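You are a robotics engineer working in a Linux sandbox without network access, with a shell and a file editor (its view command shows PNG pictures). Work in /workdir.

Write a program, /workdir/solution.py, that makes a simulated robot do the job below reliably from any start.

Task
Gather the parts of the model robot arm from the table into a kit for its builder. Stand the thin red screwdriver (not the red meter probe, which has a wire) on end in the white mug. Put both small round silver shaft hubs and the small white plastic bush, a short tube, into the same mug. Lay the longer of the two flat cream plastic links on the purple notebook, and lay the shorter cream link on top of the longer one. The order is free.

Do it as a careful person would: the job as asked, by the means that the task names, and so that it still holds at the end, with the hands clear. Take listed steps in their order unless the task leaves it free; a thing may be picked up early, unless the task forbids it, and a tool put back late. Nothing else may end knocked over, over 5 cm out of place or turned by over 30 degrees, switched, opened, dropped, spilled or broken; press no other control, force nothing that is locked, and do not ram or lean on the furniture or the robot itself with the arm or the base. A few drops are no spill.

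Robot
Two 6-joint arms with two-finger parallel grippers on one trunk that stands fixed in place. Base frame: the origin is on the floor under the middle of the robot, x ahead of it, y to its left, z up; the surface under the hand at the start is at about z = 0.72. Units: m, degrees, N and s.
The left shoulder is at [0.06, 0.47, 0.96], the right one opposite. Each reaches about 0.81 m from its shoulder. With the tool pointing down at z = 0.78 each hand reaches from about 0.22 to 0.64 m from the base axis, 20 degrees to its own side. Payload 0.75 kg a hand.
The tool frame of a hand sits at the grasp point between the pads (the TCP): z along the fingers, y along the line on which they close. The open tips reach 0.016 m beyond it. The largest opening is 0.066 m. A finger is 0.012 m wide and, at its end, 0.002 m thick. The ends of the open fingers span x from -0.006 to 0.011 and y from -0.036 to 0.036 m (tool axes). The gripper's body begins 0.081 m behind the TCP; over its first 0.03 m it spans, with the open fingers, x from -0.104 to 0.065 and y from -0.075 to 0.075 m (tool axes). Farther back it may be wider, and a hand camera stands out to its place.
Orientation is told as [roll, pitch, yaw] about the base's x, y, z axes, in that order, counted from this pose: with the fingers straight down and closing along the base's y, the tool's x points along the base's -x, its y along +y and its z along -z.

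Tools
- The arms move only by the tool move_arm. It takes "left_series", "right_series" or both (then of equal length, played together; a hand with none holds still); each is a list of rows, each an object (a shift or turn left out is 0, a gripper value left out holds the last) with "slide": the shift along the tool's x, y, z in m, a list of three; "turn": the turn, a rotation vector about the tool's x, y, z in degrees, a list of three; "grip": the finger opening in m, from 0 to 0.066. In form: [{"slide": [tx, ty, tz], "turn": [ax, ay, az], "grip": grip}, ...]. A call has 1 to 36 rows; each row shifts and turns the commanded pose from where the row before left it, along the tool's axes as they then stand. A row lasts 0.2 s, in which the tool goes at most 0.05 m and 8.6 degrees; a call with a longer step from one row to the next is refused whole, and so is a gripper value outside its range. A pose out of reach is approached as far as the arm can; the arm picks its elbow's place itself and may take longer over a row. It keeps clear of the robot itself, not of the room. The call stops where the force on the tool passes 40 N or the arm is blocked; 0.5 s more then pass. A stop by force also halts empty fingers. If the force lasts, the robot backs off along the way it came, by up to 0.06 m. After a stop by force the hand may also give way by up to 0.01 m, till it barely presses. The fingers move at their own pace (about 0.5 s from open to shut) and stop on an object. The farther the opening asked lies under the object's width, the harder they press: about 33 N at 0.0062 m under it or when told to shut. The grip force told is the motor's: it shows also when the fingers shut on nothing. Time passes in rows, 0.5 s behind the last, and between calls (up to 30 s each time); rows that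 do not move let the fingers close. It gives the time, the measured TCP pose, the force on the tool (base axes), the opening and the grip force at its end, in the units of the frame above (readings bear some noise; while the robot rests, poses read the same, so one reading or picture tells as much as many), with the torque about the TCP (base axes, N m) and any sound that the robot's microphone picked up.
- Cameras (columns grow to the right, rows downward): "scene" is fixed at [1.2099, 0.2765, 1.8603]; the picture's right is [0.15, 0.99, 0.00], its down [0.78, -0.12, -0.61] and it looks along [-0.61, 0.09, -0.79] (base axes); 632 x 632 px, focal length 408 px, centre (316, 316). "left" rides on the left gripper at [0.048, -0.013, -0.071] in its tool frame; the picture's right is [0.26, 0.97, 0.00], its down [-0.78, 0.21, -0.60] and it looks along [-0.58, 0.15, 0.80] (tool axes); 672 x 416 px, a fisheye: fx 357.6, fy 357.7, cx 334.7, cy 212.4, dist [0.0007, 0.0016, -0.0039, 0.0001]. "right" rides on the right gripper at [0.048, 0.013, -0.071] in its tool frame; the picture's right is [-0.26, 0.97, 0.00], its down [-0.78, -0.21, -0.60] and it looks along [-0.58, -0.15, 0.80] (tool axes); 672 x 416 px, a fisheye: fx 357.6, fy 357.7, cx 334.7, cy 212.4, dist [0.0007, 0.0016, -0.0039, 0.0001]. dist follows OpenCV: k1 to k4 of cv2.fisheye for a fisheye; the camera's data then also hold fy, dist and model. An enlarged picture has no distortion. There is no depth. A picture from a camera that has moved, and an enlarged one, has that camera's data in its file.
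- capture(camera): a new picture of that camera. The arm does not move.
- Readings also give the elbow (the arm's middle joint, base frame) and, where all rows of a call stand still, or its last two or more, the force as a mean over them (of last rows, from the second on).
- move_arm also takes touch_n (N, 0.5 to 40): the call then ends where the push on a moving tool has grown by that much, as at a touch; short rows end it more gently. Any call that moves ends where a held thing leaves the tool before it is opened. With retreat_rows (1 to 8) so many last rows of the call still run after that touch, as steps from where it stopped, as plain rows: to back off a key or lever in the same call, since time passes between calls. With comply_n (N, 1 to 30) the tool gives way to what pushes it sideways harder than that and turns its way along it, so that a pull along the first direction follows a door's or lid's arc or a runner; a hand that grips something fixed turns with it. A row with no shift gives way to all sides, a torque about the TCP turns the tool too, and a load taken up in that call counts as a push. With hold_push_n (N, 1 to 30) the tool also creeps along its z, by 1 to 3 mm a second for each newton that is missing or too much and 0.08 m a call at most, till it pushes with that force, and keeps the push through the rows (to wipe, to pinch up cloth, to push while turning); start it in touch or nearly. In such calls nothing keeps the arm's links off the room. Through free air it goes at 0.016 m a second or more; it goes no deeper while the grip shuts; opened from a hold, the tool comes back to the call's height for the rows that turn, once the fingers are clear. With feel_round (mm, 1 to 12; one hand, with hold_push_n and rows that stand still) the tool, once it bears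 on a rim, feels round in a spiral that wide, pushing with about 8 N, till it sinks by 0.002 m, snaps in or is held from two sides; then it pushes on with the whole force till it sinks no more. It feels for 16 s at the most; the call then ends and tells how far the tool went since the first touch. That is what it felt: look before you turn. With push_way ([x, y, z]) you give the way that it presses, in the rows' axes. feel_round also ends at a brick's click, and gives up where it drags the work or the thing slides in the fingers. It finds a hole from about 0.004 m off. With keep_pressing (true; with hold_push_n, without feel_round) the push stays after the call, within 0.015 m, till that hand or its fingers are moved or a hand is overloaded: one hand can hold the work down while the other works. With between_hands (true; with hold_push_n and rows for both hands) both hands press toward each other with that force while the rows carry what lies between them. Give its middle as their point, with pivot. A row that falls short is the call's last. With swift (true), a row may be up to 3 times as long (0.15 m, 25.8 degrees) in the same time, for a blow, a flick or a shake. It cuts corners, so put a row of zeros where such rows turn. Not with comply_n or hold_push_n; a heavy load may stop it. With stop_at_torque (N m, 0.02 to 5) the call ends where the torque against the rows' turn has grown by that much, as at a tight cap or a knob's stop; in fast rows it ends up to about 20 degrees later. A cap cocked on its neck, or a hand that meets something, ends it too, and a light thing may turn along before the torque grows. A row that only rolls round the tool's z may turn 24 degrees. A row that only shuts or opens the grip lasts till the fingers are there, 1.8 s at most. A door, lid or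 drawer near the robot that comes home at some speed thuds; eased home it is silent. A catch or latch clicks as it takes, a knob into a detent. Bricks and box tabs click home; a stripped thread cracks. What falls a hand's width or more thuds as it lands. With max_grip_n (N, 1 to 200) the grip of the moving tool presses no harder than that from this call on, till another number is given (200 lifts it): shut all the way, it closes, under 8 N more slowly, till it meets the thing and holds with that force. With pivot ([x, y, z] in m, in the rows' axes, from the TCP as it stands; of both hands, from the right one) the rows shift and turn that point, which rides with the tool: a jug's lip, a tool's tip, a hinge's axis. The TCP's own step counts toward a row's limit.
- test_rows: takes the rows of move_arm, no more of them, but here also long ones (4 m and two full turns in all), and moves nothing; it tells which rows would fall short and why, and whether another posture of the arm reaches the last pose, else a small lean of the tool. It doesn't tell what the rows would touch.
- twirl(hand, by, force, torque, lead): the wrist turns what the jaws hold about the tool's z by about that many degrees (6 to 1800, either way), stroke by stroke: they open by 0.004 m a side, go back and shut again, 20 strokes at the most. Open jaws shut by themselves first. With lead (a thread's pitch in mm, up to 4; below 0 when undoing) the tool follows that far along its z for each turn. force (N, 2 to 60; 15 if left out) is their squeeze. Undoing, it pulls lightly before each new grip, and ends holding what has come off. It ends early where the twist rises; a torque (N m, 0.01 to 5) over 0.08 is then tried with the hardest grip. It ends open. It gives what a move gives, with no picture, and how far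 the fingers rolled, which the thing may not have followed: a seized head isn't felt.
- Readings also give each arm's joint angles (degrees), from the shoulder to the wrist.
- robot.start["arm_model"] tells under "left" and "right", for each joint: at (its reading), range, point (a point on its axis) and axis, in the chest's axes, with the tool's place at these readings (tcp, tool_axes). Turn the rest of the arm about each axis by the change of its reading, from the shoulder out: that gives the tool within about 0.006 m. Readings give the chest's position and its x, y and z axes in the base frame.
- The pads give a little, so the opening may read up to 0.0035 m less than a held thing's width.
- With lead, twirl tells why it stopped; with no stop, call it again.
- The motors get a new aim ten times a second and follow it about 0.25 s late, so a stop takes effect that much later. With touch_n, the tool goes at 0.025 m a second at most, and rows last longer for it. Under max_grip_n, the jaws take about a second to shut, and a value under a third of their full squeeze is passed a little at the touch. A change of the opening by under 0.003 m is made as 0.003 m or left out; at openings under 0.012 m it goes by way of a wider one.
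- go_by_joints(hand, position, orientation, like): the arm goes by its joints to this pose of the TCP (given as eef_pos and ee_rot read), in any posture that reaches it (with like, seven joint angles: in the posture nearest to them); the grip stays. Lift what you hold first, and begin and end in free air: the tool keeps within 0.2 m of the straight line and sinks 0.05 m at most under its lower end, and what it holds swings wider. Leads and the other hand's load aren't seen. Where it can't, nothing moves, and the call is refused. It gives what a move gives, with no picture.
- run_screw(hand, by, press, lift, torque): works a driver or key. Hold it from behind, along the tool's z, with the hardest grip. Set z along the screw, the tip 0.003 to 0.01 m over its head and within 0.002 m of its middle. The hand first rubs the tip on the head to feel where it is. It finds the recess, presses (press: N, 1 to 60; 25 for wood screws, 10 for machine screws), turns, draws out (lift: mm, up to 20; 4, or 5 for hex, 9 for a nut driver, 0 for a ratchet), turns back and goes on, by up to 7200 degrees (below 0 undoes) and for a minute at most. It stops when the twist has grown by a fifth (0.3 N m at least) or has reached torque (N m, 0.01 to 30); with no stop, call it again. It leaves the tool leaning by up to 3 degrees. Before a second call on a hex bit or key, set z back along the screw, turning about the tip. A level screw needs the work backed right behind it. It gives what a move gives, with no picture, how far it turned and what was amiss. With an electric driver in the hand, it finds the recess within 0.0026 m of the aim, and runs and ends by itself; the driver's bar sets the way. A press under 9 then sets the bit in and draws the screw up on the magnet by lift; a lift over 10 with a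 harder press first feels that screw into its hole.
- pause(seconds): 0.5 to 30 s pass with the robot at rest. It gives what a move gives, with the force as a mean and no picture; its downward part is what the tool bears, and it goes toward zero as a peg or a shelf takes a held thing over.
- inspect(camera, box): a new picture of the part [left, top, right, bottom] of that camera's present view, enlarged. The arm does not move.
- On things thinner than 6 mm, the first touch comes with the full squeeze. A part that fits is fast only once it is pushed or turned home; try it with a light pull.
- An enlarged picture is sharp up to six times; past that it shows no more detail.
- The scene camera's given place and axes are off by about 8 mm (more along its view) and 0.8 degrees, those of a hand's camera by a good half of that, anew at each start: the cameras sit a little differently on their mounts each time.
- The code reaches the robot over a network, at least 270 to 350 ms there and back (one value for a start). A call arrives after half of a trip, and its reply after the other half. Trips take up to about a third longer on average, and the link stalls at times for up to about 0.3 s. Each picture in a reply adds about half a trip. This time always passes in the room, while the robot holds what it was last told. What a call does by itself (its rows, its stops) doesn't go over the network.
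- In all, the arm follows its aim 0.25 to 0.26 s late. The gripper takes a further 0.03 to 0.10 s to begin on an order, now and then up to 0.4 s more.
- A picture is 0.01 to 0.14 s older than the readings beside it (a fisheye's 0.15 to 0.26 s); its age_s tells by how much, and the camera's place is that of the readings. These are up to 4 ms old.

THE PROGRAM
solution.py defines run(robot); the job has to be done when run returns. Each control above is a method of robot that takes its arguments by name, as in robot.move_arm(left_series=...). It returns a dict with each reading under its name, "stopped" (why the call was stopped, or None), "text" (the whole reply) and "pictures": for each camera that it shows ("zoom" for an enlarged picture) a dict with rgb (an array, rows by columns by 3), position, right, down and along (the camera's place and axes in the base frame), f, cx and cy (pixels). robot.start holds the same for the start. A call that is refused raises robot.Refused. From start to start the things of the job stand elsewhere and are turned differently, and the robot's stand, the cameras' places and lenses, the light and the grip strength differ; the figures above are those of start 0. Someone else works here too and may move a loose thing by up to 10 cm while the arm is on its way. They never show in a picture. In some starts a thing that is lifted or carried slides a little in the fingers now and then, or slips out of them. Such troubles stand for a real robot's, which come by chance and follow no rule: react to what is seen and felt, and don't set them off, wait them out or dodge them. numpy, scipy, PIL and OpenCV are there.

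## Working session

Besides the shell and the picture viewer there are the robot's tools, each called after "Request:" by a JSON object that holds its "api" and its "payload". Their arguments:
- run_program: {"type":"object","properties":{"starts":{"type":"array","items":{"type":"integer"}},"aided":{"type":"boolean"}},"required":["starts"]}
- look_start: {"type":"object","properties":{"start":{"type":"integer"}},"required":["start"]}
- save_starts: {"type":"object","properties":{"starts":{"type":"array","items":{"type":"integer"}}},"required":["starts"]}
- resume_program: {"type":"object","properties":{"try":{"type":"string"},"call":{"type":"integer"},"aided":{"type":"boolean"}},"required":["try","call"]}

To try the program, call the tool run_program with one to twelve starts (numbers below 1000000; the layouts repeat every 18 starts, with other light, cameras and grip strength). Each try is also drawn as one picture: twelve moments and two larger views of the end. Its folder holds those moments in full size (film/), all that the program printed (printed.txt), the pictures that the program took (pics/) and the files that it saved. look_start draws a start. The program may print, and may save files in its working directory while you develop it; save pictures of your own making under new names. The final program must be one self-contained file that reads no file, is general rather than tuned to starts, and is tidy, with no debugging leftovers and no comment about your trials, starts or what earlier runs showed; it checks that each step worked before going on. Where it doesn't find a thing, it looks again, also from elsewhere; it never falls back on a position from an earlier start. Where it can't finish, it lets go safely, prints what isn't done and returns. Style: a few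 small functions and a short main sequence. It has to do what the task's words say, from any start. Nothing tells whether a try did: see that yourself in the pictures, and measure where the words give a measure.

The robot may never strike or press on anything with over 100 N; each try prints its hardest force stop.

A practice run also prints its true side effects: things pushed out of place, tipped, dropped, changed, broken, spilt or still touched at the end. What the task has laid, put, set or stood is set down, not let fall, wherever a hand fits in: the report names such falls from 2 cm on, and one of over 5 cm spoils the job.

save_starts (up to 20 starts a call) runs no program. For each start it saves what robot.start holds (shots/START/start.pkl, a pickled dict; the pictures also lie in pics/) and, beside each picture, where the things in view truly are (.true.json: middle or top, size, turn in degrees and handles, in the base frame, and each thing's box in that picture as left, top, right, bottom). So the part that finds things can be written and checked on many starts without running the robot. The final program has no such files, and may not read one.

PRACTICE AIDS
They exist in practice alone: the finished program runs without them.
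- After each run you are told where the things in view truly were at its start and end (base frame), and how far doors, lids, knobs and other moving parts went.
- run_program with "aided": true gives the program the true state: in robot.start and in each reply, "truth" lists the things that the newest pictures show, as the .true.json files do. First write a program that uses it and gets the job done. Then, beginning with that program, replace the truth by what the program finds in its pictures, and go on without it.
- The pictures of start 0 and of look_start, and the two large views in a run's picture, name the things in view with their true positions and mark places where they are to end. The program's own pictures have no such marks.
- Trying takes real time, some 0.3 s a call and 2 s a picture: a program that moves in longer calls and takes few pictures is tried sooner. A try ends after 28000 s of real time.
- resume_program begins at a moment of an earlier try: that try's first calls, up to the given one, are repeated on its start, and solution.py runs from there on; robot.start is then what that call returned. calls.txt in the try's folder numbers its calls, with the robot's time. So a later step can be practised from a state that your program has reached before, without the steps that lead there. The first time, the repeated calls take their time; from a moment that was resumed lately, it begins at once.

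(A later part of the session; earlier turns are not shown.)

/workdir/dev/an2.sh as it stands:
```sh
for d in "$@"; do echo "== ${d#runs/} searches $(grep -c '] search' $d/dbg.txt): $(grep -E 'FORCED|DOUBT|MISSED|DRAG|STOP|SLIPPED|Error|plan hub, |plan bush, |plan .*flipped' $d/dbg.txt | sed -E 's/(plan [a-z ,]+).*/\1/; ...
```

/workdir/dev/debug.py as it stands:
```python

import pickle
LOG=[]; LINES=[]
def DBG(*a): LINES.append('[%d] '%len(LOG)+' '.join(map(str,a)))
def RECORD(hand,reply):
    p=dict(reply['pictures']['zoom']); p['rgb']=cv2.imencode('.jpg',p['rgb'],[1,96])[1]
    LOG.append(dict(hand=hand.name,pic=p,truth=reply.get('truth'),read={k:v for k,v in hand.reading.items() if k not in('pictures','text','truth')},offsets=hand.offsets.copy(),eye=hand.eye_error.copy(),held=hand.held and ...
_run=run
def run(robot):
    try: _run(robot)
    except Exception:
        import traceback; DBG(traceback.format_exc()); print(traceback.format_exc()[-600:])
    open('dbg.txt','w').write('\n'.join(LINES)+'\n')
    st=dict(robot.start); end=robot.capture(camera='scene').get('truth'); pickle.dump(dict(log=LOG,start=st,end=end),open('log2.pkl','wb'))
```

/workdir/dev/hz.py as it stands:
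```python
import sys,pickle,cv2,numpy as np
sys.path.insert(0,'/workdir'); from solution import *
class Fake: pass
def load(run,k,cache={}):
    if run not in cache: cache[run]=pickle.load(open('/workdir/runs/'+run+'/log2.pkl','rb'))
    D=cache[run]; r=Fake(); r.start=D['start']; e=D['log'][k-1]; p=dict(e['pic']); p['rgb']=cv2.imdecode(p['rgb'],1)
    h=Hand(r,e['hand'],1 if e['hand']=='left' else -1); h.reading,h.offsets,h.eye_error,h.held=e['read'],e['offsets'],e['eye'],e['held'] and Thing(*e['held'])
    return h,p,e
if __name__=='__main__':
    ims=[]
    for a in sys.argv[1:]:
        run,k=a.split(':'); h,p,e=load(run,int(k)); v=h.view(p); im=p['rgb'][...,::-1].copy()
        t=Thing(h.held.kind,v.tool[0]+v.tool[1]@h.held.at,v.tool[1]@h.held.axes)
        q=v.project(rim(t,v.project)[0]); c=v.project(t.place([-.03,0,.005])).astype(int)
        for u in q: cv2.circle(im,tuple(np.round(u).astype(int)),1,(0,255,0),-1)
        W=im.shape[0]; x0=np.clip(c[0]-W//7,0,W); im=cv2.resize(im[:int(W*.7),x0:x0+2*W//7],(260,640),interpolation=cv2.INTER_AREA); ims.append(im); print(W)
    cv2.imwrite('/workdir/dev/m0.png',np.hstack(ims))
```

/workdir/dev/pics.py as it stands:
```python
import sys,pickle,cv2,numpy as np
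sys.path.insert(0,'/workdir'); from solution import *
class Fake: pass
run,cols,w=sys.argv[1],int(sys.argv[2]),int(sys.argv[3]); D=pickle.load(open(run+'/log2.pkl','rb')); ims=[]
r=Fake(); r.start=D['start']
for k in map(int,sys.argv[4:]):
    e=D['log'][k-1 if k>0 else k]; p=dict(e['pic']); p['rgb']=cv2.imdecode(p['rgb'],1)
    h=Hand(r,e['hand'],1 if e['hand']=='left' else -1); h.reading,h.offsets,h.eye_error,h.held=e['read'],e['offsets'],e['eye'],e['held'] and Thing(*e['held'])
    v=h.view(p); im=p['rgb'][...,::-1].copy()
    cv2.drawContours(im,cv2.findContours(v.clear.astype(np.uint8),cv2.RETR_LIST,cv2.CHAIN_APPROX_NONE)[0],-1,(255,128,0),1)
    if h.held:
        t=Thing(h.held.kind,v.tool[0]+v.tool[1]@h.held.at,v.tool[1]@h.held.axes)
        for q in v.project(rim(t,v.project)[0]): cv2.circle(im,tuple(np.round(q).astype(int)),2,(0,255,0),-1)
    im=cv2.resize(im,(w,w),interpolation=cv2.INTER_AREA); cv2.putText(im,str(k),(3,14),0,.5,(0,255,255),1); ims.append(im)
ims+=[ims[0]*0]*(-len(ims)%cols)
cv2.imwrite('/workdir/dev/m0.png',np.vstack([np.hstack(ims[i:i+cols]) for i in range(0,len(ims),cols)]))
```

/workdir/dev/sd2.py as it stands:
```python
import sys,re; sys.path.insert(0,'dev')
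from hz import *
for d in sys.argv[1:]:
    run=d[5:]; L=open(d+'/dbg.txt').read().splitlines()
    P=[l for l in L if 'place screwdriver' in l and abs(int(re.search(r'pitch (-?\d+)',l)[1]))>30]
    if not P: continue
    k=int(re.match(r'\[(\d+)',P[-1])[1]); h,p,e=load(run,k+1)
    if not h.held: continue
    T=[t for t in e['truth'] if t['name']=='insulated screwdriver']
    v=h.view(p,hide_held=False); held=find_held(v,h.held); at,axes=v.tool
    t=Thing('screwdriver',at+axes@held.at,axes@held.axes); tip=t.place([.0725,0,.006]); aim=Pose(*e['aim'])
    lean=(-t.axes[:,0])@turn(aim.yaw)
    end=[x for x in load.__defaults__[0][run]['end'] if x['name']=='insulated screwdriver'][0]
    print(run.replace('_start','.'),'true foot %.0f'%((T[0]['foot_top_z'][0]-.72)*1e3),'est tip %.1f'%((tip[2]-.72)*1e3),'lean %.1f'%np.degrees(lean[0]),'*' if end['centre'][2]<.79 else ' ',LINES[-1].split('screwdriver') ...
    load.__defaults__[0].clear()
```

Request:
{"api": "run_program", "payload": {"starts": [126,127,128,129,130,131,132,133,134,135,136,137], "aided": true}}

```text
start 126: the program ran to its end; ended at 430 s after 193 calls; force stops 0; side effects: none; picture: runs/026_start126/film.png
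truly, at the start (base frame, m): insulated screwdriver middle [0.379, 0.519, 0.726], turned -104.0 degrees; mug middle [0.425, -0.323, 0.767], turned 168.0 degrees; motor stand middle [0.797, 0.954, 0.799], turned -98.0 degrees; shaft hub middle [0.328, -0.004, 0.726], turned -18.0 degrees; shaft hub middle [0.281, 0.031, 0.726], turned -165.0 degrees; nylon bush middle [0.345, -0.179, 0.73], turned 94.0 degrees; long link middle [0.371, 0.213, 0.728], turned -82.0 degrees; notebook middle [0.499, -0.025, 0.728], turned 173.0 degrees; short link middle [0.461, 0.293, 0.728], turned 90.0 degrees; circuit board middle [0.57, 0.21, 0.726], turned -85.0 degrees
truly, at the end (base frame, m): insulated screwdriver middle [0.444, -0.352, 0.798], turned -13.0 degrees; mug middle [0.425, -0.323, 0.767], turned 168.0 degrees; motor stand middle [0.797, 0.954, 0.799], turned -98.0 degrees; shaft hub middle [0.468, -0.333, 0.735], turned 92.0 degrees; shaft hub middle [0.443, -0.326, 0.733], turned -165.0 degrees; nylon bush middle [0.433, -0.314, 0.743], turned 156.0 degrees; long link middle [0.497, -0.024, 0.743], turned -67.0 degrees; notebook middle [0.499, -0.024, 0.728], turned 173.0 degrees; short link middle [0.482, 0.01, 0.76], turned -67.0 degrees; wiring sheet middle [0.6, -0.28, 0.72], its own corners [[0.533, -0.17, 0.72], [0.519, -0.38, 0.721], [0.666, -0.39, 0.721], [0.681, -0.181, 0.72]], 100% lying open; circuit board middle [0.57, 0.21, 0.726], turned -85.0 degrees
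truly, parts that move: spray button slides from 0 (shut) to 6 (open) mm: -0 at the start, -0 to -0 on the way, -0 at the end; enter key slides from 0 (shut) to 2 (open) mm: -0 at the start, -0 to -0 on the way, -0 at the end; space bar slides from 0 (shut) to 2 (open) mm: -0 at the start, -0 to -0 on the way, -0 at the end; printed wheel turns from 0 (shut) to 360 (open) degrees: 0 at the start, 0 to 0 on the way, 0 at the end
The kit is complete.

start 127: the program ran to its end; ended at 533 s after 234 calls; force stops 0; side effects: none; picture: runs/026_start127/film.png
truly, at the start (base frame, m): insulated screwdriver middle [0.384, 0.364, 0.726], turned 43.0 degrees; mug middle [0.43, -0.388, 0.767], turned 175.0 degrees; motor stand middle [0.797, 0.854, 0.799], turned -98.0 degrees; shaft hub middle [0.311, -0.153, 0.726], turned -138.0 degrees; shaft hub middle [0.404, -0.24, 0.726], turned -127.0 degrees; nylon bush middle [0.32, -0.308, 0.73], turned -130.0 degrees; long link middle [0.328, 0.056, 0.728], turned -53.0 degrees; notebook middle [0.516, -0.078, 0.729], turned 89.0 degrees; short link middle [0.497, 0.22, 0.728], turned -145.0 degrees; circuit board middle [0.57, 0.11, 0.726], turned -85.0 degrees; cross screwdriver middle [0.68, 0.07, 0.735], turned -86.0 degrees
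truly, at the end (base frame, m): insulated screwdriver middle [0.453, -0.416, 0.798], turned -6.0 degrees; mug middle [0.43, -0.388, 0.767], turned 175.0 degrees; motor stand middle [0.797, 0.854, 0.799], turned -98.0 degrees; shaft hub middle [0.448, -0.391, 0.733], turned -138.0 degrees; shaft hub middle [0.473, -0.386, 0.736], turned -49.0 degrees; nylon bush middle [0.452, -0.37, 0.737], turned 166.0 degrees; long link middle [0.518, -0.074, 0.744], turned -166.0 degrees; notebook middle [0.516, -0.078, 0.729], turned 89.0 degrees; short link middle [0.556, -0.064, 0.761], turned -166.0 degrees; wiring sheet middle [0.6, -0.38, 0.72], its own corners [[0.533, -0.27, 0.72], [0.519, -0.48, 0.721], [0.666, -0.49, 0.721], [0.681, -0.281, 0.72]], 100% lying open; test probe middle [0.554, 0.64, 0.726], turned -90.0 degrees
truly, parts that move: spray button slides from 0 (shut) to 6 (open) mm: -0 at the start, -0 to -0 on the way, -0 at the end; space bar slides from 0 (shut) to 2 (open) mm: -0 at the start, -0 to -0 on the way, -0 at the end; enter key slides from 0 (shut) to 2 (open) mm: -0 at the start, -0 to -0 on the way, -0 at the end; kitchen scale tare button slides from 0 (shut) to 2 (open) mm: -0 at the start, -0 to -0 on the way, -0 at the end; sprung minus contact slides from 0 (shut) to 4 (open) mm: -0 at the start, -0 to -0 on the way, -0 at the end
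The kit is complete.

start 128: the program ran to its end; ended at 534 s after 237 calls; force stops 0; side effects: none; picture: runs/026_start128/film.png
truly, at the start (base frame, m): insulated screwdriver middle [0.398, 0.385, 0.726], turned 162.0 degrees; mug middle [0.357, -0.332, 0.767], turned -100.0 degrees; motor stand middle [0.847, 0.854, 0.799], turned -98.0 degrees; shaft hub middle [0.355, -0.188, 0.726], turned 161.0 degrees; shaft hub middle [0.356, -0.034, 0.726], turned 33.0 degrees; nylon bush middle [0.448, -0.12, 0.73], turned 60.0 degrees; long link middle [0.375, 0.163, 0.728], turned 40.0 degrees; notebook middle [0.561, -0.104, 0.729], turned 5.0 degrees; short link middle [0.509, 0.135, 0.728], turned -62.0 degrees; circuit board middle [0.62, 0.11, 0.726], turned -85.0 degrees
truly, at the end (base frame, m): insulated screwdriver middle [0.377, -0.332, 0.797], turned 28.0 degrees; mug middle [0.357, -0.331, 0.767], turned -99.0 degrees; motor stand middle [0.847, 0.854, 0.799], turned -98.0 degrees; shaft hub middle [0.36, -0.31, 0.733], turned -136.0 degrees; shaft hub middle [0.359, -0.312, 0.745], turned 93.0 degrees; nylon bush middle [0.345, -0.332, 0.74], turned -79.0 degrees; long link middle [0.563, -0.1, 0.744], turned 64.0 degrees; notebook middle [0.56, -0.104, 0.729], turned 4.0 degrees; short link middle [0.545, -0.133, 0.76], turned 65.0 degrees
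truly, parts that move: spray button slides from 0 (shut) to 6 (open) mm: -0 at the start, -0 to -0 on the way, -0 at the end; enter key slides from 0 (shut) to 2 (open) mm: -0 at the start, -0 to -0 on the way, -0 at the end; printed wheel turns from 0 (shut) to 360 (open) degrees: 0 at the start, 0 to 0 on the way, 0 at the end; space bar slides from 0 (shut) to 2 (open) mm: -0 at the start, -0 to -0 on the way, -0 at the end
The kit is complete.

start 129: the program ran to its end; ended at 522 s after 227 calls; force stops 0; side effects: none; picture: runs/026_start129/film.png
truly, at the start (base frame, m): insulated screwdriver middle [0.277, 0.399, 0.726], turned 0.0 degrees; mug middle [0.395, -0.336, 0.767], turned 89.0 degrees; motor stand middle [0.797, 0.854, 0.799], turned -98.0 degrees; shaft hub middle [0.299, -0.009, 0.726], turned 151.0 degrees; shaft hub middle [0.292, -0.208, 0.726], turned -123.0 degrees; nylon bush middle [0.292, -0.332, 0.73], turned 89.0 degrees; long link middle [0.383, 0.206, 0.728], turned -21.0 degrees; notebook middle [0.502, -0.134, 0.729], turned 178.0 degrees; short link middle [0.52, 0.029, 0.728], turned 9.0 degrees; circuit board middle [0.57, 0.11, 0.726], turned -85.0 degrees
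truly, at the end (base frame, m): insulated screwdriver middle [0.384, -0.377, 0.798], turned 1.0 degrees; mug middle [0.395, -0.336, 0.767], turned 89.0 degrees; motor stand middle [0.797, 0.854, 0.799], turned -98.0 degrees; shaft hub middle [0.4, -0.355, 0.745], turned 150.0 degrees; shaft hub middle [0.398, -0.354, 0.733], turned -121.0 degrees; nylon bush middle [0.393, -0.333, 0.74], turned -74.0 degrees; long link middle [0.501, -0.125, 0.744], turned -91.0 degrees; notebook middle [0.502, -0.134, 0.729], turned 178.0 degrees; short link middle [0.51, -0.086, 0.761], turned -46.0 degrees; wiring sheet middle [0.6, -0.38, 0.72], its own corners [[0.534, -0.27, 0.72], [0.519, -0.48, 0.721], [0.666, -0.49, 0.721], [0.681, -0.28, 0.72]], 100% lying open; test probe middle [0.554, 0.64, 0.726], turned -90.0 degrees
truly, parts that move: spray button slides from 0 (shut) to 6 (open) mm: -0 at the start, -0 to -0 on the way, -0 at the end; space bar slides from 0 (shut) to 2 (open) mm: -0 at the start, -0 to -0 on the way, -0 at the end; enter key slides from 0 (shut) to 2 (open) mm: -0 at the start, -0 to -0 on the way, -0 at the end
The kit is complete.

start 130: the program ran to its end; ended at 405 s after 191 calls; force stops 0; side effects: none; picture: runs/026_start130/film.png
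truly, at the start (base frame, m): insulated screwdriver middle [0.435, 0.435, 0.726], turned 164.0 degrees; mug middle [0.384, -0.301, 0.767], turned -60.0 degrees; motor stand middle [0.797, 0.904, 0.799], turned -98.0 degrees; shaft hub middle [0.295, -0.139, 0.726], turned -36.0 degrees; shaft hub middle [0.365, -0.007, 0.726], turned -113.0 degrees; nylon bush middle [0.289, -0.046, 0.73], turned 22.0 degrees; long link middle [0.398, 0.162, 0.728], turned -86.0 degrees; notebook middle [0.493, -0.097, 0.729], turned -171.0 degrees; short link middle [0.488, 0.175, 0.728], turned -114.0 degrees; circuit board middle [0.57, 0.16, 0.726], turned -85.0 degrees; wiring sheet middle [0.6, -0.33, 0.72], its own corners [[0.533, -0.22, 0.72], [0.519, -0.43, 0.721], [0.666, -0.44, 0.721], [0.681, -0.231, 0.72]], 100% lying open; spray button middle [0.74, -0.18, 0.844], slid to -0.0 (shut 0.0, open 0.006); iron cord middle [0.682, -0.059, 0.726]
truly, at the end (base frame, m): insulated screwdriver middle [0.386, -0.263, 0.798], turned 107.0 degrees; mug middle [0.383, -0.3, 0.767], turned -59.0 degrees; motor stand middle [0.797, 0.904, 0.799], turned -98.0 degrees; shaft hub middle [0.395, -0.296, 0.733], turned -67.0 degrees; shaft hub middle [0.372, -0.285, 0.733], turned -140.0 degrees; nylon bush middle [0.374, -0.305, 0.737], turned 10.0 degrees; long link middle [0.491, -0.098, 0.743], turned -66.0 degrees; notebook middle [0.492, -0.097, 0.728], turned -171.0 degrees; short link middle [0.476, -0.065, 0.76], turned -66.0 degrees; wiring sheet middle [0.6, -0.33, 0.72], its own corners [[0.533, -0.22, 0.72], [0.519, -0.43, 0.721], [0.666, -0.44, 0.721], [0.681, -0.231, 0.72]], 100% lying open
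truly, parts that move: spray button slides from 0 (shut) to 6 (open) mm: -0 at the start, -0 to -0 on the way, -0 at the end; space bar slides from 0 (shut) to 2 (open) mm: -0 at the start, -0 to -0 on the way, -0 at the end; enter key slides from 0 (shut) to 2 (open) mm: -0 at the start, -0 to -0 on the way, -0 at the end; heat dial turns from 0 (shut) to 270 (open) degrees: 0 at the start, 0 to 0 on the way, 0 at the end; printed wheel turns from 0 (shut) to 360 (open) degrees: 0 at the start, 0 to 0 on the way, 0 at the end
The kit is complete.

start 131: the program ran to its end; ended at 466 s after 210 calls; force stops 0; side effects: none; picture: runs/026_start131/film.png
truly, at the start (base frame, m): insulated screwdriver middle [0.467, 0.317, 0.726], turned 18.0 degrees; mug middle [0.432, -0.341, 0.767], turned 96.0 degrees; motor stand middle [0.797, 0.854, 0.799], turned -98.0 degrees; shaft hub middle [0.3, 0.047, 0.726], turned 6.0 degrees; shaft hub middle [0.424, -0.208, 0.726], turned 84.0 degrees; nylon bush middle [0.312, -0.269, 0.73], turned 163.0 degrees; long link middle [0.34, 0.209, 0.728], turned -168.0 degrees; notebook middle [0.468, -0.088, 0.726], turned -97.0 degrees; short link middle [0.388, 0.078, 0.728], turned -26.0 degrees; circuit board middle [0.57, 0.11, 0.726], turned -85.0 degrees; cross screwdriver middle [0.68, 0.07, 0.735], turned -86.0 degrees; iron cord middle [0.682, -0.109, 0.726]; spray button middle [0.74, -0.23, 0.844], slid to -0.0 (shut 0.0, open 0.006)
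truly, at the end (base frame, m): insulated screwdriver middle [0.417, -0.378, 0.797], turned -70.0 degrees; mug middle [0.432, -0.342, 0.767], turned 98.0 degrees; motor stand middle [0.797, 0.854, 0.799], turned -98.0 degrees; shaft hub middle [0.44, -0.38, 0.735], turned 27.0 degrees; shaft hub middle [0.437, -0.358, 0.733], turned 27.0 degrees; nylon bush middle [0.438, -0.36, 0.749], turned 122.0 degrees; long link middle [0.479, -0.091, 0.741], turned -68.0 degrees; notebook middle [0.468, -0.088, 0.726], turned -97.0 degrees; short link middle [0.464, -0.06, 0.758], turned -68.0 degrees; wiring sheet middle [0.6, -0.38, 0.72], its own corners [[0.534, -0.27, 0.72], [0.519, -0.48, 0.721], [0.666, -0.49, 0.721], [0.681, -0.28, 0.72]], 100% lying open; test probe middle [0.554, 0.64, 0.726], turned -90.0 degrees
truly, parts that move: spray button slides from 0 (shut) to 6 (open) mm: -0 at the start, -0 to -0 on the way, -0 at the end; space bar slides from 0 (shut) to 2 (open) mm: -0 at the start, -0 to -0 on the way, -0 at the end; enter key slides from 0 (shut) to 2 (open) mm: -0 at the start, -0 to -0 on the way, -0 at the end; solder wire slides from 0 (shut) to 45 (open) mm: 0 at the start, 0 to 0 on the way, 0 at the end
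The kit is complete.

start 132: the program ran to its end; ended at 456 s after 215 calls; force stops 0; side effects: none; picture: runs/026_start132/film.png
truly, at the start (base frame, m): insulated screwdriver middle [0.373, 0.299, 0.726], turned -30.0 degrees; mug middle [0.451, -0.413, 0.767], turned -128.0 degrees; motor stand middle [0.797, 0.854, 0.799], turned -98.0 degrees; shaft hub middle [0.295, -0.113, 0.726], turned 56.0 degrees; shaft hub middle [0.335, -0.168, 0.726], turned -50.0 degrees; nylon bush middle [0.342, -0.357, 0.73], turned -103.0 degrees; long link middle [0.32, 0.143, 0.728], turned 89.0 degrees; notebook middle [0.452, -0.136, 0.726], turned -173.0 degrees; short link middle [0.458, 0.119, 0.728], turned 7.0 degrees; circuit board middle [0.57, 0.11, 0.726], turned -85.0 degrees; cross screwdriver middle [0.68, 0.07, 0.735], turned -86.0 degrees
truly, at the end (base frame, m): insulated screwdriver middle [0.475, -0.419, 0.798], turned 28.0 degrees; mug middle [0.451, -0.413, 0.767], turned -126.0 degrees; motor stand middle [0.797, 0.854, 0.799], turned -98.0 degrees; shaft hub middle [0.484, -0.385, 0.736], turned 146.0 degrees; shaft hub middle [0.461, -0.397, 0.733], turned -17.0 degrees; nylon bush middle [0.459, -0.381, 0.744], turned -86.0 degrees; long link middle [0.45, -0.14, 0.741], turned 97.0 degrees; notebook middle [0.451, -0.136, 0.726], turned -173.0 degrees; short link middle [0.455, -0.179, 0.758], turned 98.0 degrees; wiring sheet middle [0.6, -0.38, 0.72], its own corners [[0.533, -0.27, 0.72], [0.519, -0.48, 0.721], [0.666, -0.49, 0.721], [0.681, -0.281, 0.72]], 100% lying open; test probe middle [0.554, 0.64, 0.726], turned -90.0 degrees
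truly, parts that move: spray button slides from 0 (shut) to 6 (open) mm: -0 at the start, -0 to -0 on the way, -0 at the end; space bar slides from 0 (shut) to 2 (open) mm: -0 at the start, -0 to -0 on the way, -0 at the end; enter key slides from 0 (shut) to 2 (open) mm: -0 at the start, -0 to -0 on the way, -0 at the end; kitchen scale tare button slides from 0 (shut) to 2 (open) mm: -0 at the start, -0 to -0 on the way, -0 at the end; sprung minus contact slides from 0 (shut) to 4 (open) mm: -0 at the start, -0 to -0 on the way, -0 at the end
The kit is complete.

start 133: the program ran to its end; ended at 486 s after 220 calls; force stops 0; side effects: none; picture: runs/026_start133/film.png
truly, at the start (base frame, m): insulated screwdriver middle [0.375, 0.439, 0.726], turned -6.0 degrees; mug middle [0.399, -0.211, 0.767], turned -177.0 degrees; motor stand middle [0.847, 0.954, 0.799], turned -98.0 degrees; shaft hub middle [0.399, 0.038, 0.726], turned -134.0 degrees; shaft hub middle [0.413, -0.055, 0.726], turned 177.0 degrees; nylon bush middle [0.406, -0.103, 0.73], turned 81.0 degrees; long link middle [0.399, 0.254, 0.728], turned 124.0 degrees; notebook middle [0.557, -0.035, 0.729], turned 108.0 degrees; short link middle [0.508, 0.113, 0.728], turned 4.0 degrees; circuit board middle [0.62, 0.21, 0.726], turned -85.0 degrees
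truly, at the end (base frame, m): insulated screwdriver middle [0.402, -0.187, 0.799], turned 178.0 degrees; mug middle [0.399, -0.211, 0.767], turned -177.0 degrees; motor stand middle [0.847, 0.954, 0.799], turned -98.0 degrees; shaft hub middle [0.411, -0.213, 0.733], turned -105.0 degrees; shaft hub middle [0.421, -0.187, 0.735], turned -167.0 degrees; nylon bush middle [0.44, -0.209, 0.74], turned 2.0 degrees; long link middle [0.554, -0.031, 0.744], turned -57.0 degrees; notebook middle [0.556, -0.032, 0.729], turned 109.0 degrees; short link middle [0.531, -0.001, 0.76], turned -72.0 degrees
truly, parts that move: spray button slides from 0 (shut) to 6 (open) mm: -0 at the start, -0 to -0 on the way, -0 at the end
The kit is complete.

start 134: the program ran to its end; ended at 432 s after 192 calls; force stops 0; side effects: none; picture: runs/026_start134/film.png
truly, at the start (base frame, m): insulated screwdriver middle [0.424, 0.338, 0.726], turned 131.0 degrees; mug middle [0.369, -0.415, 0.767], turned -43.0 degrees; motor stand middle [0.747, 0.854, 0.799], turned -98.0 degrees; shaft hub middle [0.318, -0.041, 0.726], turned -29.0 degrees; shaft hub middle [0.293, -0.09, 0.726], turned 179.0 degrees; nylon bush middle [0.333, -0.237, 0.73], turned 135.0 degrees; long link middle [0.386, 0.106, 0.728], turned -12.0 degrees; notebook middle [0.463, -0.113, 0.729], turned -175.0 degrees; short link middle [0.415, 0.223, 0.728], turned 172.0 degrees; circuit board middle [0.52, 0.11, 0.726], turned -85.0 degrees; cross screwdriver middle [0.63, 0.07, 0.735], turned -86.0 degrees; spray button middle [0.69, -0.23, 0.844], slid to -0.0 (shut 0.0, open 0.006)
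truly, at the end (base frame, m): insulated screwdriver middle [0.337, -0.422, 0.799], turned -76.0 degrees; mug middle [0.369, -0.415, 0.767], turned -43.0 degrees; motor stand middle [0.747, 0.854, 0.799], turned -98.0 degrees; shaft hub middle [0.36, -0.407, 0.733], turned -63.0 degrees; shaft hub middle [0.354, -0.382, 0.733], turned -130.0 degrees; nylon bush middle [0.359, -0.404, 0.749], turned 122.0 degrees; long link middle [0.454, -0.116, 0.744], turned -56.0 degrees; notebook middle [0.461, -0.11, 0.729], turned -175.0 degrees; short link middle [0.431, -0.087, 0.76], turned -70.0 degrees; wiring sheet middle [0.55, -0.38, 0.72], its own corners [[0.483, -0.27, 0.72], [0.469, -0.48, 0.721], [0.616, -0.49, 0.721], [0.631, -0.281, 0.72]], 100% lying open; test probe middle [0.504, 0.64, 0.726], turned -90.0 degrees; red meter lead middle [0.59, 0.485, 0.726]
truly, parts that move: spray button slides from 0 (shut) to 6 (open) mm: -0 at the start, -0 to -0 on the way, -0 at the end; space bar slides from 0 (shut) to 2 (open) mm: -0 at the start, -0 to -0 on the way, -0 at the end; enter key slides from 0 (shut) to 2 (open) mm: -0 at the start, -0 to -0 on the way, -0 at the end; solder wire slides from 0 (shut) to 45 (open) mm: 0 at the start, 0 to 0 on the way, 0 at the end
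The kit is complete.

start 135: the program ran to its end; ended at 522 s after 234 calls; force stops 0; side effects: none; picture: runs/026_start135/film.png
truly, at the start (base frame, m): insulated screwdriver middle [0.319, 0.355, 0.726], turned 110.0 degrees; mug middle [0.348, -0.382, 0.767], turned 46.0 degrees; motor stand middle [0.797, 0.904, 0.799], turned -98.0 degrees; shaft hub middle [0.302, -0.03, 0.726], turned -120.0 degrees; shaft hub middle [0.356, -0.016, 0.726], turned -75.0 degrees; nylon bush middle [0.472, -0.173, 0.73], turned -154.0 degrees; long link middle [0.34, 0.205, 0.728], turned -167.0 degrees; notebook middle [0.495, -0.062, 0.729], turned 87.0 degrees; short link middle [0.358, 0.091, 0.728], turned 153.0 degrees; circuit board middle [0.57, 0.16, 0.726], turned -85.0 degrees; cross screwdriver middle [0.68, 0.12, 0.735], turned -86.0 degrees
truly, at the end (base frame, m): insulated screwdriver middle [0.344, -0.417, 0.797], turned 76.0 degrees; mug middle [0.348, -0.382, 0.767], turned 46.0 degrees; motor stand middle [0.797, 0.904, 0.799], turned -98.0 degrees; shaft hub middle [0.335, -0.393, 0.738], turned -115.0 degrees; shaft hub middle [0.317, -0.406, 0.735], turned -88.0 degrees; nylon bush middle [0.319, -0.382, 0.743], turned -129.0 degrees; long link middle [0.495, -0.061, 0.744], turned -33.0 degrees; notebook middle [0.495, -0.062, 0.729], turned 87.0 degrees; short link middle [0.46, -0.041, 0.76], turned -18.0 degrees; wiring sheet middle [0.6, -0.33, 0.72], its own corners [[0.533, -0.22, 0.72], [0.519, -0.43, 0.721], [0.666, -0.44, 0.721], [0.681, -0.231, 0.72]], 100% lying open
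truly, parts that move: spray button slides from 0 (shut) to 6 (open) mm: -0 at the start, -0 to -0 on the way, -0 at the end; space bar slides from 0 (shut) to 2 (open) mm: -0 at the start, -0 to -0 on the way, -0 at the end; enter key slides from 0 (shut) to 2 (open) mm: -0 at the start, -0 to -0 on the way, -0 at the end
The kit is complete.

start 136: the program ran to its end; ended at 423 s after 193 calls; force stops 0; side effects: none; picture: runs/026_start136/film.png
truly, at the start (base frame, m): insulated screwdriver middle [0.522, 0.42, 0.726], turned -149.0 degrees; mug middle [0.456, -0.298, 0.767], turned 3.0 degrees; motor stand middle [0.847, 0.954, 0.799], turned -98.0 degrees; shaft hub middle [0.365, -0.093, 0.726], turned -105.0 degrees; shaft hub middle [0.405, -0.067, 0.726], turned -152.0 degrees; nylon bush middle [0.374, -0.175, 0.73], turned -24.0 degrees; long link middle [0.372, 0.277, 0.728], turned -150.0 degrees; notebook middle [0.534, 0.003, 0.726], turned -7.0 degrees; short link middle [0.506, 0.232, 0.728], turned 104.0 degrees; circuit board middle [0.62, 0.21, 0.726], turned -85.0 degrees
truly, at the end (base frame, m): insulated screwdriver middle [0.433, -0.324, 0.798], turned 16.0 degrees; mug middle [0.456, -0.298, 0.767], turned 3.0 degrees; motor stand middle [0.847, 0.954, 0.799], turned -98.0 degrees; shaft hub middle [0.46, -0.313, 0.737], turned -140.0 degrees; shaft hub middle [0.438, -0.296, 0.733], turned -122.0 degrees; nylon bush middle [0.417, -0.29, 0.74], turned 6.0 degrees; long link middle [0.539, 0.001, 0.741], turned -66.0 degrees; notebook middle [0.533, 0.003, 0.726], turned -6.0 degrees; short link middle [0.525, 0.033, 0.758], turned -66.0 degrees
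truly, parts that move: spray button slides from 0 (shut) to 6 (open) mm: -0 at the start, -0 to -0 on the way, -0 at the end; enter key slides from 0 (shut) to 2 (open) mm: -0 at the start, -0 to -0 on the way, -0 at the end; space bar slides from 0 (shut) to 2 (open) mm: -0 at the start, -0 to -0 on the way, -0 at the end
The kit is complete.

start 137: the program ran to its end; ended at 472 s after 207 calls; force stops 0; side effects: none; picture: runs/026_start137/film.png
truly, at the start (base frame, m): insulated screwdriver middle [0.461, 0.295, 0.726], turned -29.0 degrees; mug middle [0.341, -0.405, 0.767], turned 142.0 degrees; motor stand middle [0.797, 0.854, 0.799], turned -98.0 degrees; shaft hub middle [0.327, -0.105, 0.726], turned 5.0 degrees; shaft hub middle [0.332, -0.215, 0.726], turned -139.0 degrees; nylon bush middle [0.438, -0.233, 0.73], turned 24.0 degrees; long link middle [0.335, 0.081, 0.728], turned 9.0 degrees; notebook middle [0.499, -0.11, 0.729], turned -90.0 degrees; short link middle [0.375, 0.17, 0.728], turned 158.0 degrees; circuit board middle [0.57, 0.11, 0.726], turned -85.0 degrees; spray button middle [0.74, -0.23, 0.844], slid to -0.0 (shut 0.0, open 0.006); wiring sheet middle [0.6, -0.38, 0.72], its own corners [[0.534, -0.27, 0.72], [0.519, -0.48, 0.721], [0.666, -0.49, 0.721], [0.681, -0.28, 0.72]], 100% lying open; iron cord middle [0.682, -0.109, 0.726]; cross screwdriver middle [0.68, 0.07, 0.735], turned -86.0 degrees
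truly, at the end (base frame, m): insulated screwdriver middle [0.363, -0.392, 0.798], turned 103.0 degrees; mug middle [0.341, -0.405, 0.767], turned 142.0 degrees; motor stand middle [0.797, 0.854, 0.799], turned -98.0 degrees; shaft hub middle [0.376, -0.421, 0.733], turned 142.0 degrees; shaft hub middle [0.354, -0.417, 0.733], turned -139.0 degrees; nylon bush middle [0.355, -0.437, 0.738], turned 0.0 degrees; long link middle [0.498, -0.115, 0.744], turned 0.0 degrees; notebook middle [0.498, -0.11, 0.729], turned -90.0 degrees; short link middle [0.455, -0.121, 0.76], turned -71.0 degrees; wiring sheet middle [0.6, -0.38, 0.72], its own corners [[0.534, -0.27, 0.72], [0.519, -0.48, 0.721], [0.666, -0.49, 0.721], [0.681, -0.28, 0.72]], 100% lying open; test probe middle [0.554, 0.64, 0.726], turned -90.0 degrees
truly, parts that move: spray button slides from 0 (shut) to 6 (open) mm: -0 at the start, -0 to -0 on the way, -0 at the end; space bar slides from 0 (shut) to 2 (open) mm: -0 at the start, -0 to -0 on the way, -0 at the end; enter key slides from 0 (shut) to 2 (open) mm: -0 at the start, -0 to -0 on the way, -0 at the end
The kit is complete.
```

```bash
cd /workdir && mkdir -p dev/old7 && cp dev/p[0-5]_*.py dev/debug.py dev/old7/ && sh dev/an2.sh runs/026_* | cut -c1-220; python dev/sd2.py runs/026_*
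```

```text
== 026_start126 searches 0:  | sd places 2
== 026_start127 searches 0: [39] NAT;[39] SLIPPED short link ; | sd places 2
== 026_start128 searches 0:  | sd places 2
== 026_start129 searches 5:  | sd places 2
== 026_start130 searches 0:  | sd places 2
== 026_start131 searches 0:  | sd places 2
== 026_start132 searches 0:  | sd places 2
== 026_start133 searches 8:  | sd places 3
== 026_start134 searches 0:  | sd places 2
== 026_start135 searches 0:  | sd places 3
== 026_start136 searches 0:  | sd places 2
== 026_start137 searches 0: [35] NAT;[35] SLIPPED short link ; | sd places 2
026.126 true foot 6 est tip 4.8 lean 6.6    e0.97 [-1.3 -0.1  0. ] [ 0.1  0.1 -0.1]
026.127 true foot 6 est tip 5.8 lean 6.0    e0.90 [ 0.1 -0.3  0. ] [ 0.1  0.1 -0.2]
026.128 true foot 6 est tip 6.1 lean 6.3    e0.91 [ 0.2 -0.2 -0.7] [-0.   0.4 -0.3]
026.129 true foot 6 est tip 6.0 lean 6.9    e0.93 [-0.9  0.2 -0.1] [ 0.  -0.2  0.4]
026.130 true foot 6 est tip 6.0 lean 6.4    e0.93 [-0.5 -0.1  0.6] [ 0.1  0.1 -0.1]
026.131 true foot 8 est tip 6.0 lean 8.1    e0.94 [-0.4 -0.   0.7] [ 0.  -1.6  0.1]
026.132 true foot 11 est tip 1.8 lean 6.3    e0.89 [ 2.5  0.4 -2.5] [-0.1 -0.1  0.1]
026.133 true foot 6 est tip 6.8 lean 6.2    e0.94 [ 0.6 -0.1  0. ] [-0.   0.  -0.1]
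026.134 true foot 6 est tip 6.0 lean 6.7    e0.91 [ 1.7  0.1 -1.6] [-0.  -0.2 -0.1]
026.135 true foot 6 est tip 3.9 lean 6.9    e0.91 [ 4.   0.7 -2. ] [-0.  -0.7  0.3]
026.136 true foot 6 est tip 6.3 lean 5.4    e0.88 [-0.4  0.5  0. ] [0.1 0.6 0.4]
026.137 true foot 12 est tip 5.7 lean 6.6    e0.94 [ 0.1 -0.3 -1.1] [-0.1 -0.1 -0.5]
```

View /workdir/runs/026_start137/film.png

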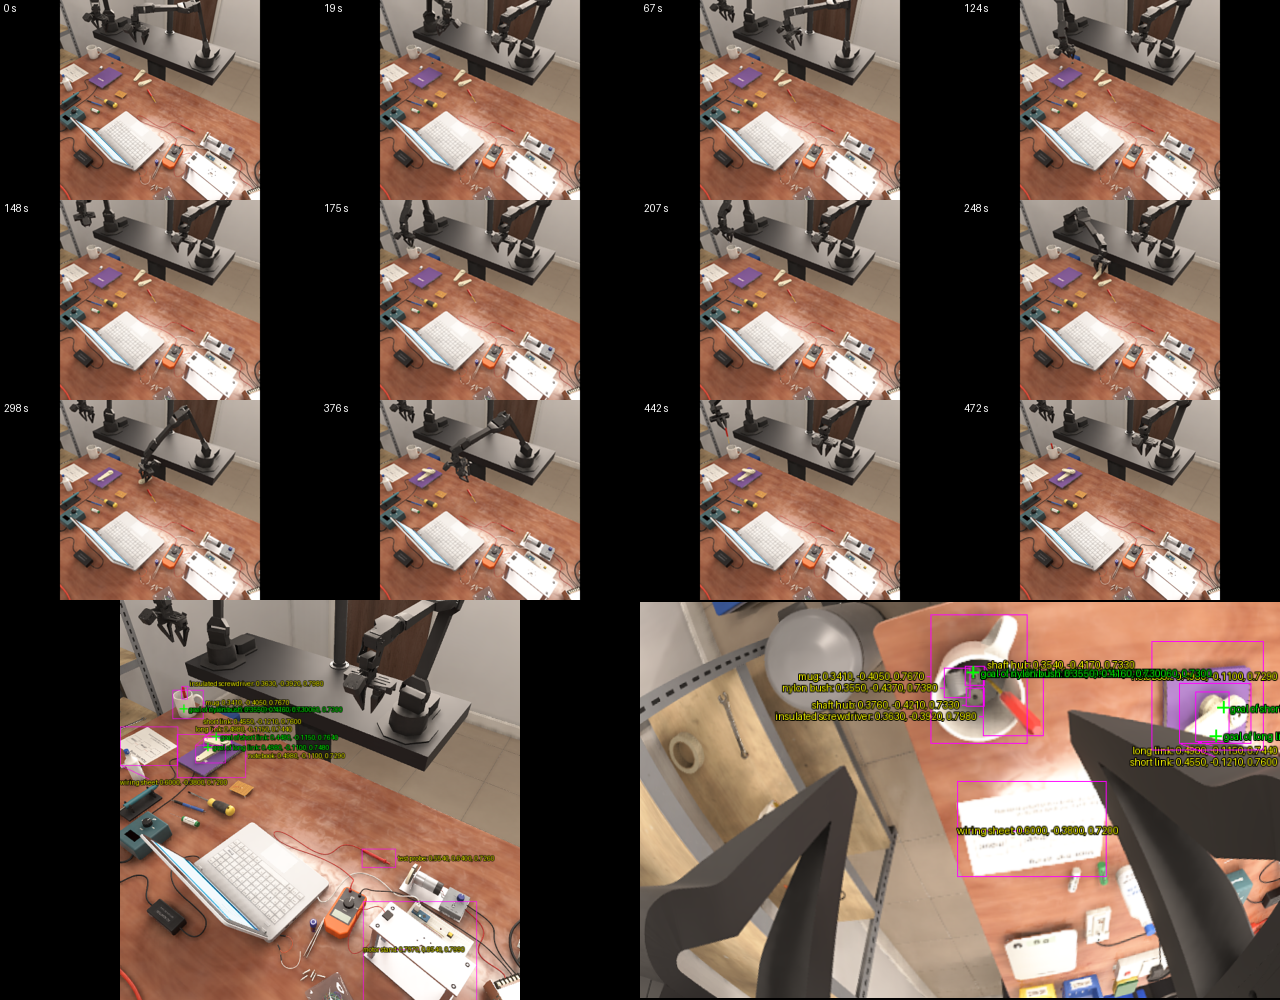

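```bash
cd /workdir && grep -B4 -A3 search runs/026_start129/dbg.txt | grep -v stage | cut -c1-170 | head -30; echo ----; grep -v stage runs/026_start133/dbg.txt | grep -B4 -A3 search | cut -c1-170 | head -40; echo ----; grep -v stage runs/026_start133/dbg.txt | grep -E "screwdriver|red" | grep -v confirm | cut -c1-170; echo ---; grep -E "screwdriver|red" runs/026_start135/dbg.txt | grep -v confirm | cut -c1-170
```

```text
[34] confirm notebook e1.00 s0.17 [0.58 0.  ] [-0.1  2.4 -3. ]
[34] place long link yaw -91 pitch 10 miss [0.1 1.5 2.5] 0.0371
[35] confirm notebook e1.00 s1.00 [0.48 0.  ] [0.  1.5 2. ]
[35] search notebook right [ 0.5  -0.13]
[36] search notebook right [ 0.5  -0.13]
[37] search notebook right [ 0.5  -0.13]
[38] search notebook right [ 0.48 -0.08]
[40] confirm long link e0.99 s1.00 [1.   0.03] [ 3.2  5.7 -0.2]
[40] plan short link [0.518 0.034 0.72 ] 10 [6.8, 4.8] left None
[40] search long link left [ 0.51 -0.13]
[42] confirm short link e1.00 s1.00 [1. 0.] [ 0.2 -3.1 -0.1]
[42] plan short link [0.518 0.031 0.72 ] 9 [4.4] left None
[43] confirm short link e1.00 s1.00 [1.   0.16] [ 0.3 -1.1 -0.2]
----
[45] held screwdriver e0.94 [-1.3 -0.9  3.3] [-0.   0.7 -0.7]
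[45] confirm mug e0.00 s0.00 [1. 0.] [0. 0. 0.]
[45] place screwdriver yaw -60 pitch -43 miss [-6.  10.2 63.9] 0.0116
[46] confirm mug e0.77 s0.58 [1. 0.] [-0.4 -0.9  2.7]
[46] search mug right [ 0.43 -0.21]
[47] search mug right [ 0.43 -0.21]
[48] search mug right [ 0.43 -0.21]
[49] search mug right [ 0.4  -0.16]
[50] search mug right [ 0.48 -0.24]
[51] search mug right [ 0.32 -0.24]
[52] search mug right [ 0.4  -0.32]
[53] search mug right [ 0.48 -0.08]
[55] held screwdriver e0.97 [ 0.9  0.3 -0.5] [-0.1 -0.2  0.3]
[55] confirm mug e0.00 s0.00 [1. 0.] [0. 0. 0.]
[55] place screwdriver yaw 120 pitch -43 miss [0.9 1.3 2.5] 0.0116
----
[12] known mug [ 0.426 -0.213] 0.85; handle [ 0.385 -0.254] 0.00; screwdriver [0.376 0.438] 0.85; long link [0.398 0.253] 1.00; bush [ 0.405 -0.106] 0.92; notebook [ 0.55
[38] plan screwdriver [0.376 0.438 0.72 ] 84 [inf, inf, inf, 5.3] left (array([0.44, 0.06]), 30)
[39] plan screwdriver [0.374 0.441 0.72 ] 84 [inf, 5.3] left (array([0.44, 0.06]), 30)
[40] pick screwdriver yaw -96 pitch 10 miss [ 0.1 -0.6  1.1] [-4.8, 0.0, 7.2]
[41] held screwdriver e0.85 [1.5 0.4 6.4] [ -0.4 -15.7   2.1]
[41] place screwdriver yaw -152 pitch -6 miss [-1.3  0.3  1.4] 0.0104
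[41] plan screwdriver [0.439 0.06  0.721] 29 [3.3, inf] right None
[43] plan screwdriver [0.45  0.056 0.72 ] 27 [3.4] right None
[44] pick screwdriver yaw -153 pitch 40 miss [-0.5 -0.3 -0. ] [-7.4, -15.0, 8.8]
[45] held screwdriver e0.94 [-1.3 -0.9  3.3] [-0.   0.7 -0.7]
[45] place screwdriver yaw -60 pitch -43 miss [-6.  10.2 63.9] 0.0116
[55] held screwdriver e0.97 [ 0.9  0.3 -0.5] [-0.1 -0.2  0.3]
[55] place screwdriver yaw 120 pitch -43 miss [0.9 1.3 2.5] 0.0116
[56] held screwdriver e0.97 [ 0.5 -0.1  0.1] [ 0.1 -0.1 -0.1]
[57] red 192
---
[12] known mug [ 0.339 -0.395] 0.91; handle [ 0.376 -0.35 ] 0.00; bush [ 0.471 -0.173] 1.00; long link [0.343 0.204] 0.98; screwdriver [0.322 0.354] 0.99; short link [0.3
[42] plan screwdriver [0.322 0.354 0.72 ] -159 [inf, inf, inf, 5.5] left (array([0.44, 0.12]), 30)
[43] plan screwdriver [0.322 0.355 0.72 ] -159 [inf, 5.4] left (array([0.44, 0.12]), 30)
[44] pick screwdriver yaw 21 pitch 10 miss [-0.9  0.6  0.1] [-0.2, 0.4, 9.0]
[45] held screwdriver e0.95 [-0.2 -0.8 -0.5] [ 0.  -0.5  0.5]
[45] place screwdriver yaw -151 pitch 10 miss [0.1 0.1 0.5] 0.0101
[45] plan screwdriver [0.44 0.12 0.72] 30 [3.3, inf] right None
[47] plan screwdriver [0.432 0.12  0.72 ] 30 [4.2] right None
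[48] pick screwdriver yaw -150 pitch 40 miss [-0.7 -0.8  0.5] [-7.5, -17.8, 8.7]
[49] held screwdriver e0.83 [-2.5 -1.1 -2.8] [-0.   0.1 -1.3]
[49] place screwdriver yaw -30 pitch -43 miss [ 7.1  1.1 12.9] 0.0099
[51] held screwdriver e0.91 [ 5.1  1.9 -5.8] [-0.1 -0.4  0.2]
[51] place screwdriver yaw -75 pitch -44 miss [0.7 0.2 1.9] 0.0099
[52] held screwdriver e0.94 [ 1.5  0.7 -1.6] [-0.1  0.1  0.6]
[53] red 269
```

```bash
cd /workdir && grep -A22 "^\[44\] pick" runs/026_start133/dbg.txt | cut -c1-170 | head -14; grep -A12 "^\[49\] held" runs/026_start135/dbg.txt | cut -c1-170; grep -h -A1 "held screwdriver" runs/026_*/dbg.txt | grep "confirm mug" | cut -c1-90; python dev/pics.py 026_start133 4 340 45 46 55 56
```

```text
[44] pick screwdriver yaw -153 pitch 40 miss [-0.5 -0.3 -0. ] [-7.4, -15.0, 8.8]
[45] held screwdriver e0.94 [-1.3 -0.9  3.3] [-0.   0.7 -0.7]
[45] confirm mug e0.00 s0.00 [1. 0.] [0. 0. 0.]
[45]   stage 0.095 [-0.5 -0.8 -3.8 -5.7  2.4 -4.4] [10.5, 15.8, 0.0]
[45]   stage 0.075 [ 0.1  0.1  5.5  9.2 -6.9  3.2] [7.5, 10.4, 3.3]
[45] place screwdriver yaw -60 pitch -43 miss [-6.  10.2 63.9] 0.0116
[46] confirm mug e0.77 s0.58 [1. 0.] [-0.4 -0.9  2.7]
[46] search mug right [ 0.43 -0.21]
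[47] search mug right [ 0.43 -0.21]
[48] search mug right [ 0.43 -0.21]
[49] search mug right [ 0.4  -0.16]
[50] search mug right [ 0.48 -0.24]
[51] search mug right [ 0.32 -0.24]
[52] search mug right [ 0.4  -0.32]
[49] held screwdriver e0.83 [-2.5 -1.1 -2.8] [-0.   0.1 -1.3]
[49] confirm mug e0.00 s0.00 [1. 0.] [0. 0. 0.]
[49]   stage 0.095 [-1.  -0.1  0.1  3.   1.3 -0.7] [-0.8, 4.0, 6.7]
[49]   stage 0.075 [ 1.4  0.7 -0.3  0.8  3.7 -0.2] [-0.7, 3.0, 6.6]
[49]   stage 0.055 [ 0.6  1.  -0.4 -2.1 -0.2 -4.6] [-0.2, 3.9, 7.5]
[49]   stage 0.035 [-0.5 -0.   0.4 -1.8 -4.5  0.9] [1.3, 3.0, 6.8]
[49]   stage 0.015 [ 0.6 -0.6  0.7  3.  -1.6  5.4] [0.0, 3.1, 8.1]
[49] place screwdriver yaw -30 pitch -43 miss [ 7.1  1.1 12.9] 0.0099
[50] confirm mug e0.93 s0.59 [1. 0.] [ 3.2 -0.9  1.8]
[51] held screwdriver e0.91 [ 5.1  1.9 -5.8] [-0.1 -0.4  0.2]
[51] confirm mug e0.00 s0.00 [1. 0.] [0. 0. 0.]
[51]   stage 0.095 [ 0.5  0.3 -0.5  3.2 -0.1  0.9] [1.2, 3.4, 6.9]
[51]   stage 0.075 [ 2.  -1.   0.3 -3.3 -3.9  4.2] [0.1, 3.3, 5.0]
[45] confirm mug e0.00 s0.00 [1. 0.] [0. 0. 0.]
[46] confirm mug e0.95 s0.26 [1.   0.57] [-0.1  0.4 -1.3]
[53] confirm mug e0.00 s0.00 [1. 0.] [0. 0. 0.]
[54] confirm mug e0.90 s0.28 [1.   0.44] [ 0.5 -0.5 -0.6]
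[51] confirm mug e0.00 s0.00 [1. 0.] [0. 0. 0.]
[52] confirm mug e0.65 s0.30 [1.   0.12] [-0.5  1.6  1.9]
[53] confirm mug e0.00 s0.00 [1. 0.] [0. 0. 0.]
[54] confirm mug e0.95 s0.26 [1.   0.75] [-1.1  1.7 -0.9]
[45] confirm mug e0.00 s0.00 [1. 0.] [0. 0. 0.]
[46] confirm mug e0.86 s0.28 [1. 0.] [-0.2  4.5  0.7]
[47] confirm mug e0.00 s0.00 [1. 0.] [0. 0. 0.]
[48] confirm mug e0.00 s0.00 [1. 0.] [0. 0. 0.]
[49] confirm mug e0.00 s0.00 [1. 0.] [0. 0. 0.]
[50] confirm mug e1.00 s0.29 [1. 0.] [ 2.1  0.7 -2.2]
[48] confirm mug e0.00 s0.00 [1. 0.] [0. 0. 0.]
[49] confirm mug e0.69 s0.34 [1.   0.44] [ 3.1 -2.6  2. ]
[45] confirm mug e0.00 s0.00 [1. 0.] [0. 0. 0.]
[55] confirm mug e0.00 s0.00 [1. 0.] [0. 0. 0.]
[56] confirm mug e0.82 s0.29 [1.   0.29] [0.1 3.8 0.2]
[45] confirm mug e0.00 s0.00 [1. 0.] [0. 0. 0.]
[46] confirm mug e1.00 s0.32 [1.   0.38] [ 2.6 -3.4 -0.1]
[49] confirm mug e0.00 s0.00 [1. 0.] [0. 0. 0.]
[51] confirm mug e0.00 s0.00 [1. 0.] [0. 0. 0.]
[52] confirm mug e0.88 s0.34 [1.  0.5] [-0.3 -4.7  2.5]
[45] confirm mug e0.00 s0.00 [1. 0.] [0. 0. 0.]
[46] confirm mug e0.96 s0.34 [1.   0.72] [-1.5  0.8 -0.2]
[47] confirm mug e0.00 s0.00 [1. 0.] [0. 0. 0.]
[48] confirm mug e0.91 s0.30 [0.93 0.  ] [-1.4  3.   1. ]Traceback (most recent call last):
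  File "/workdir/dev/pics.py", line 4, in <module>
    run,cols,w=sys.argv[1],int(sys.argv[2]),int(sys.argv[3]); D=pickle.load(open(run+'/log2.pkl','rb')); ims=[]
                                                                            ~~~~^^^^^^^^^^^^^^^^^^^^^^
FileNotFoundError: [Errno 2] No such file or directory: '026_start133/log2.pkl'
```

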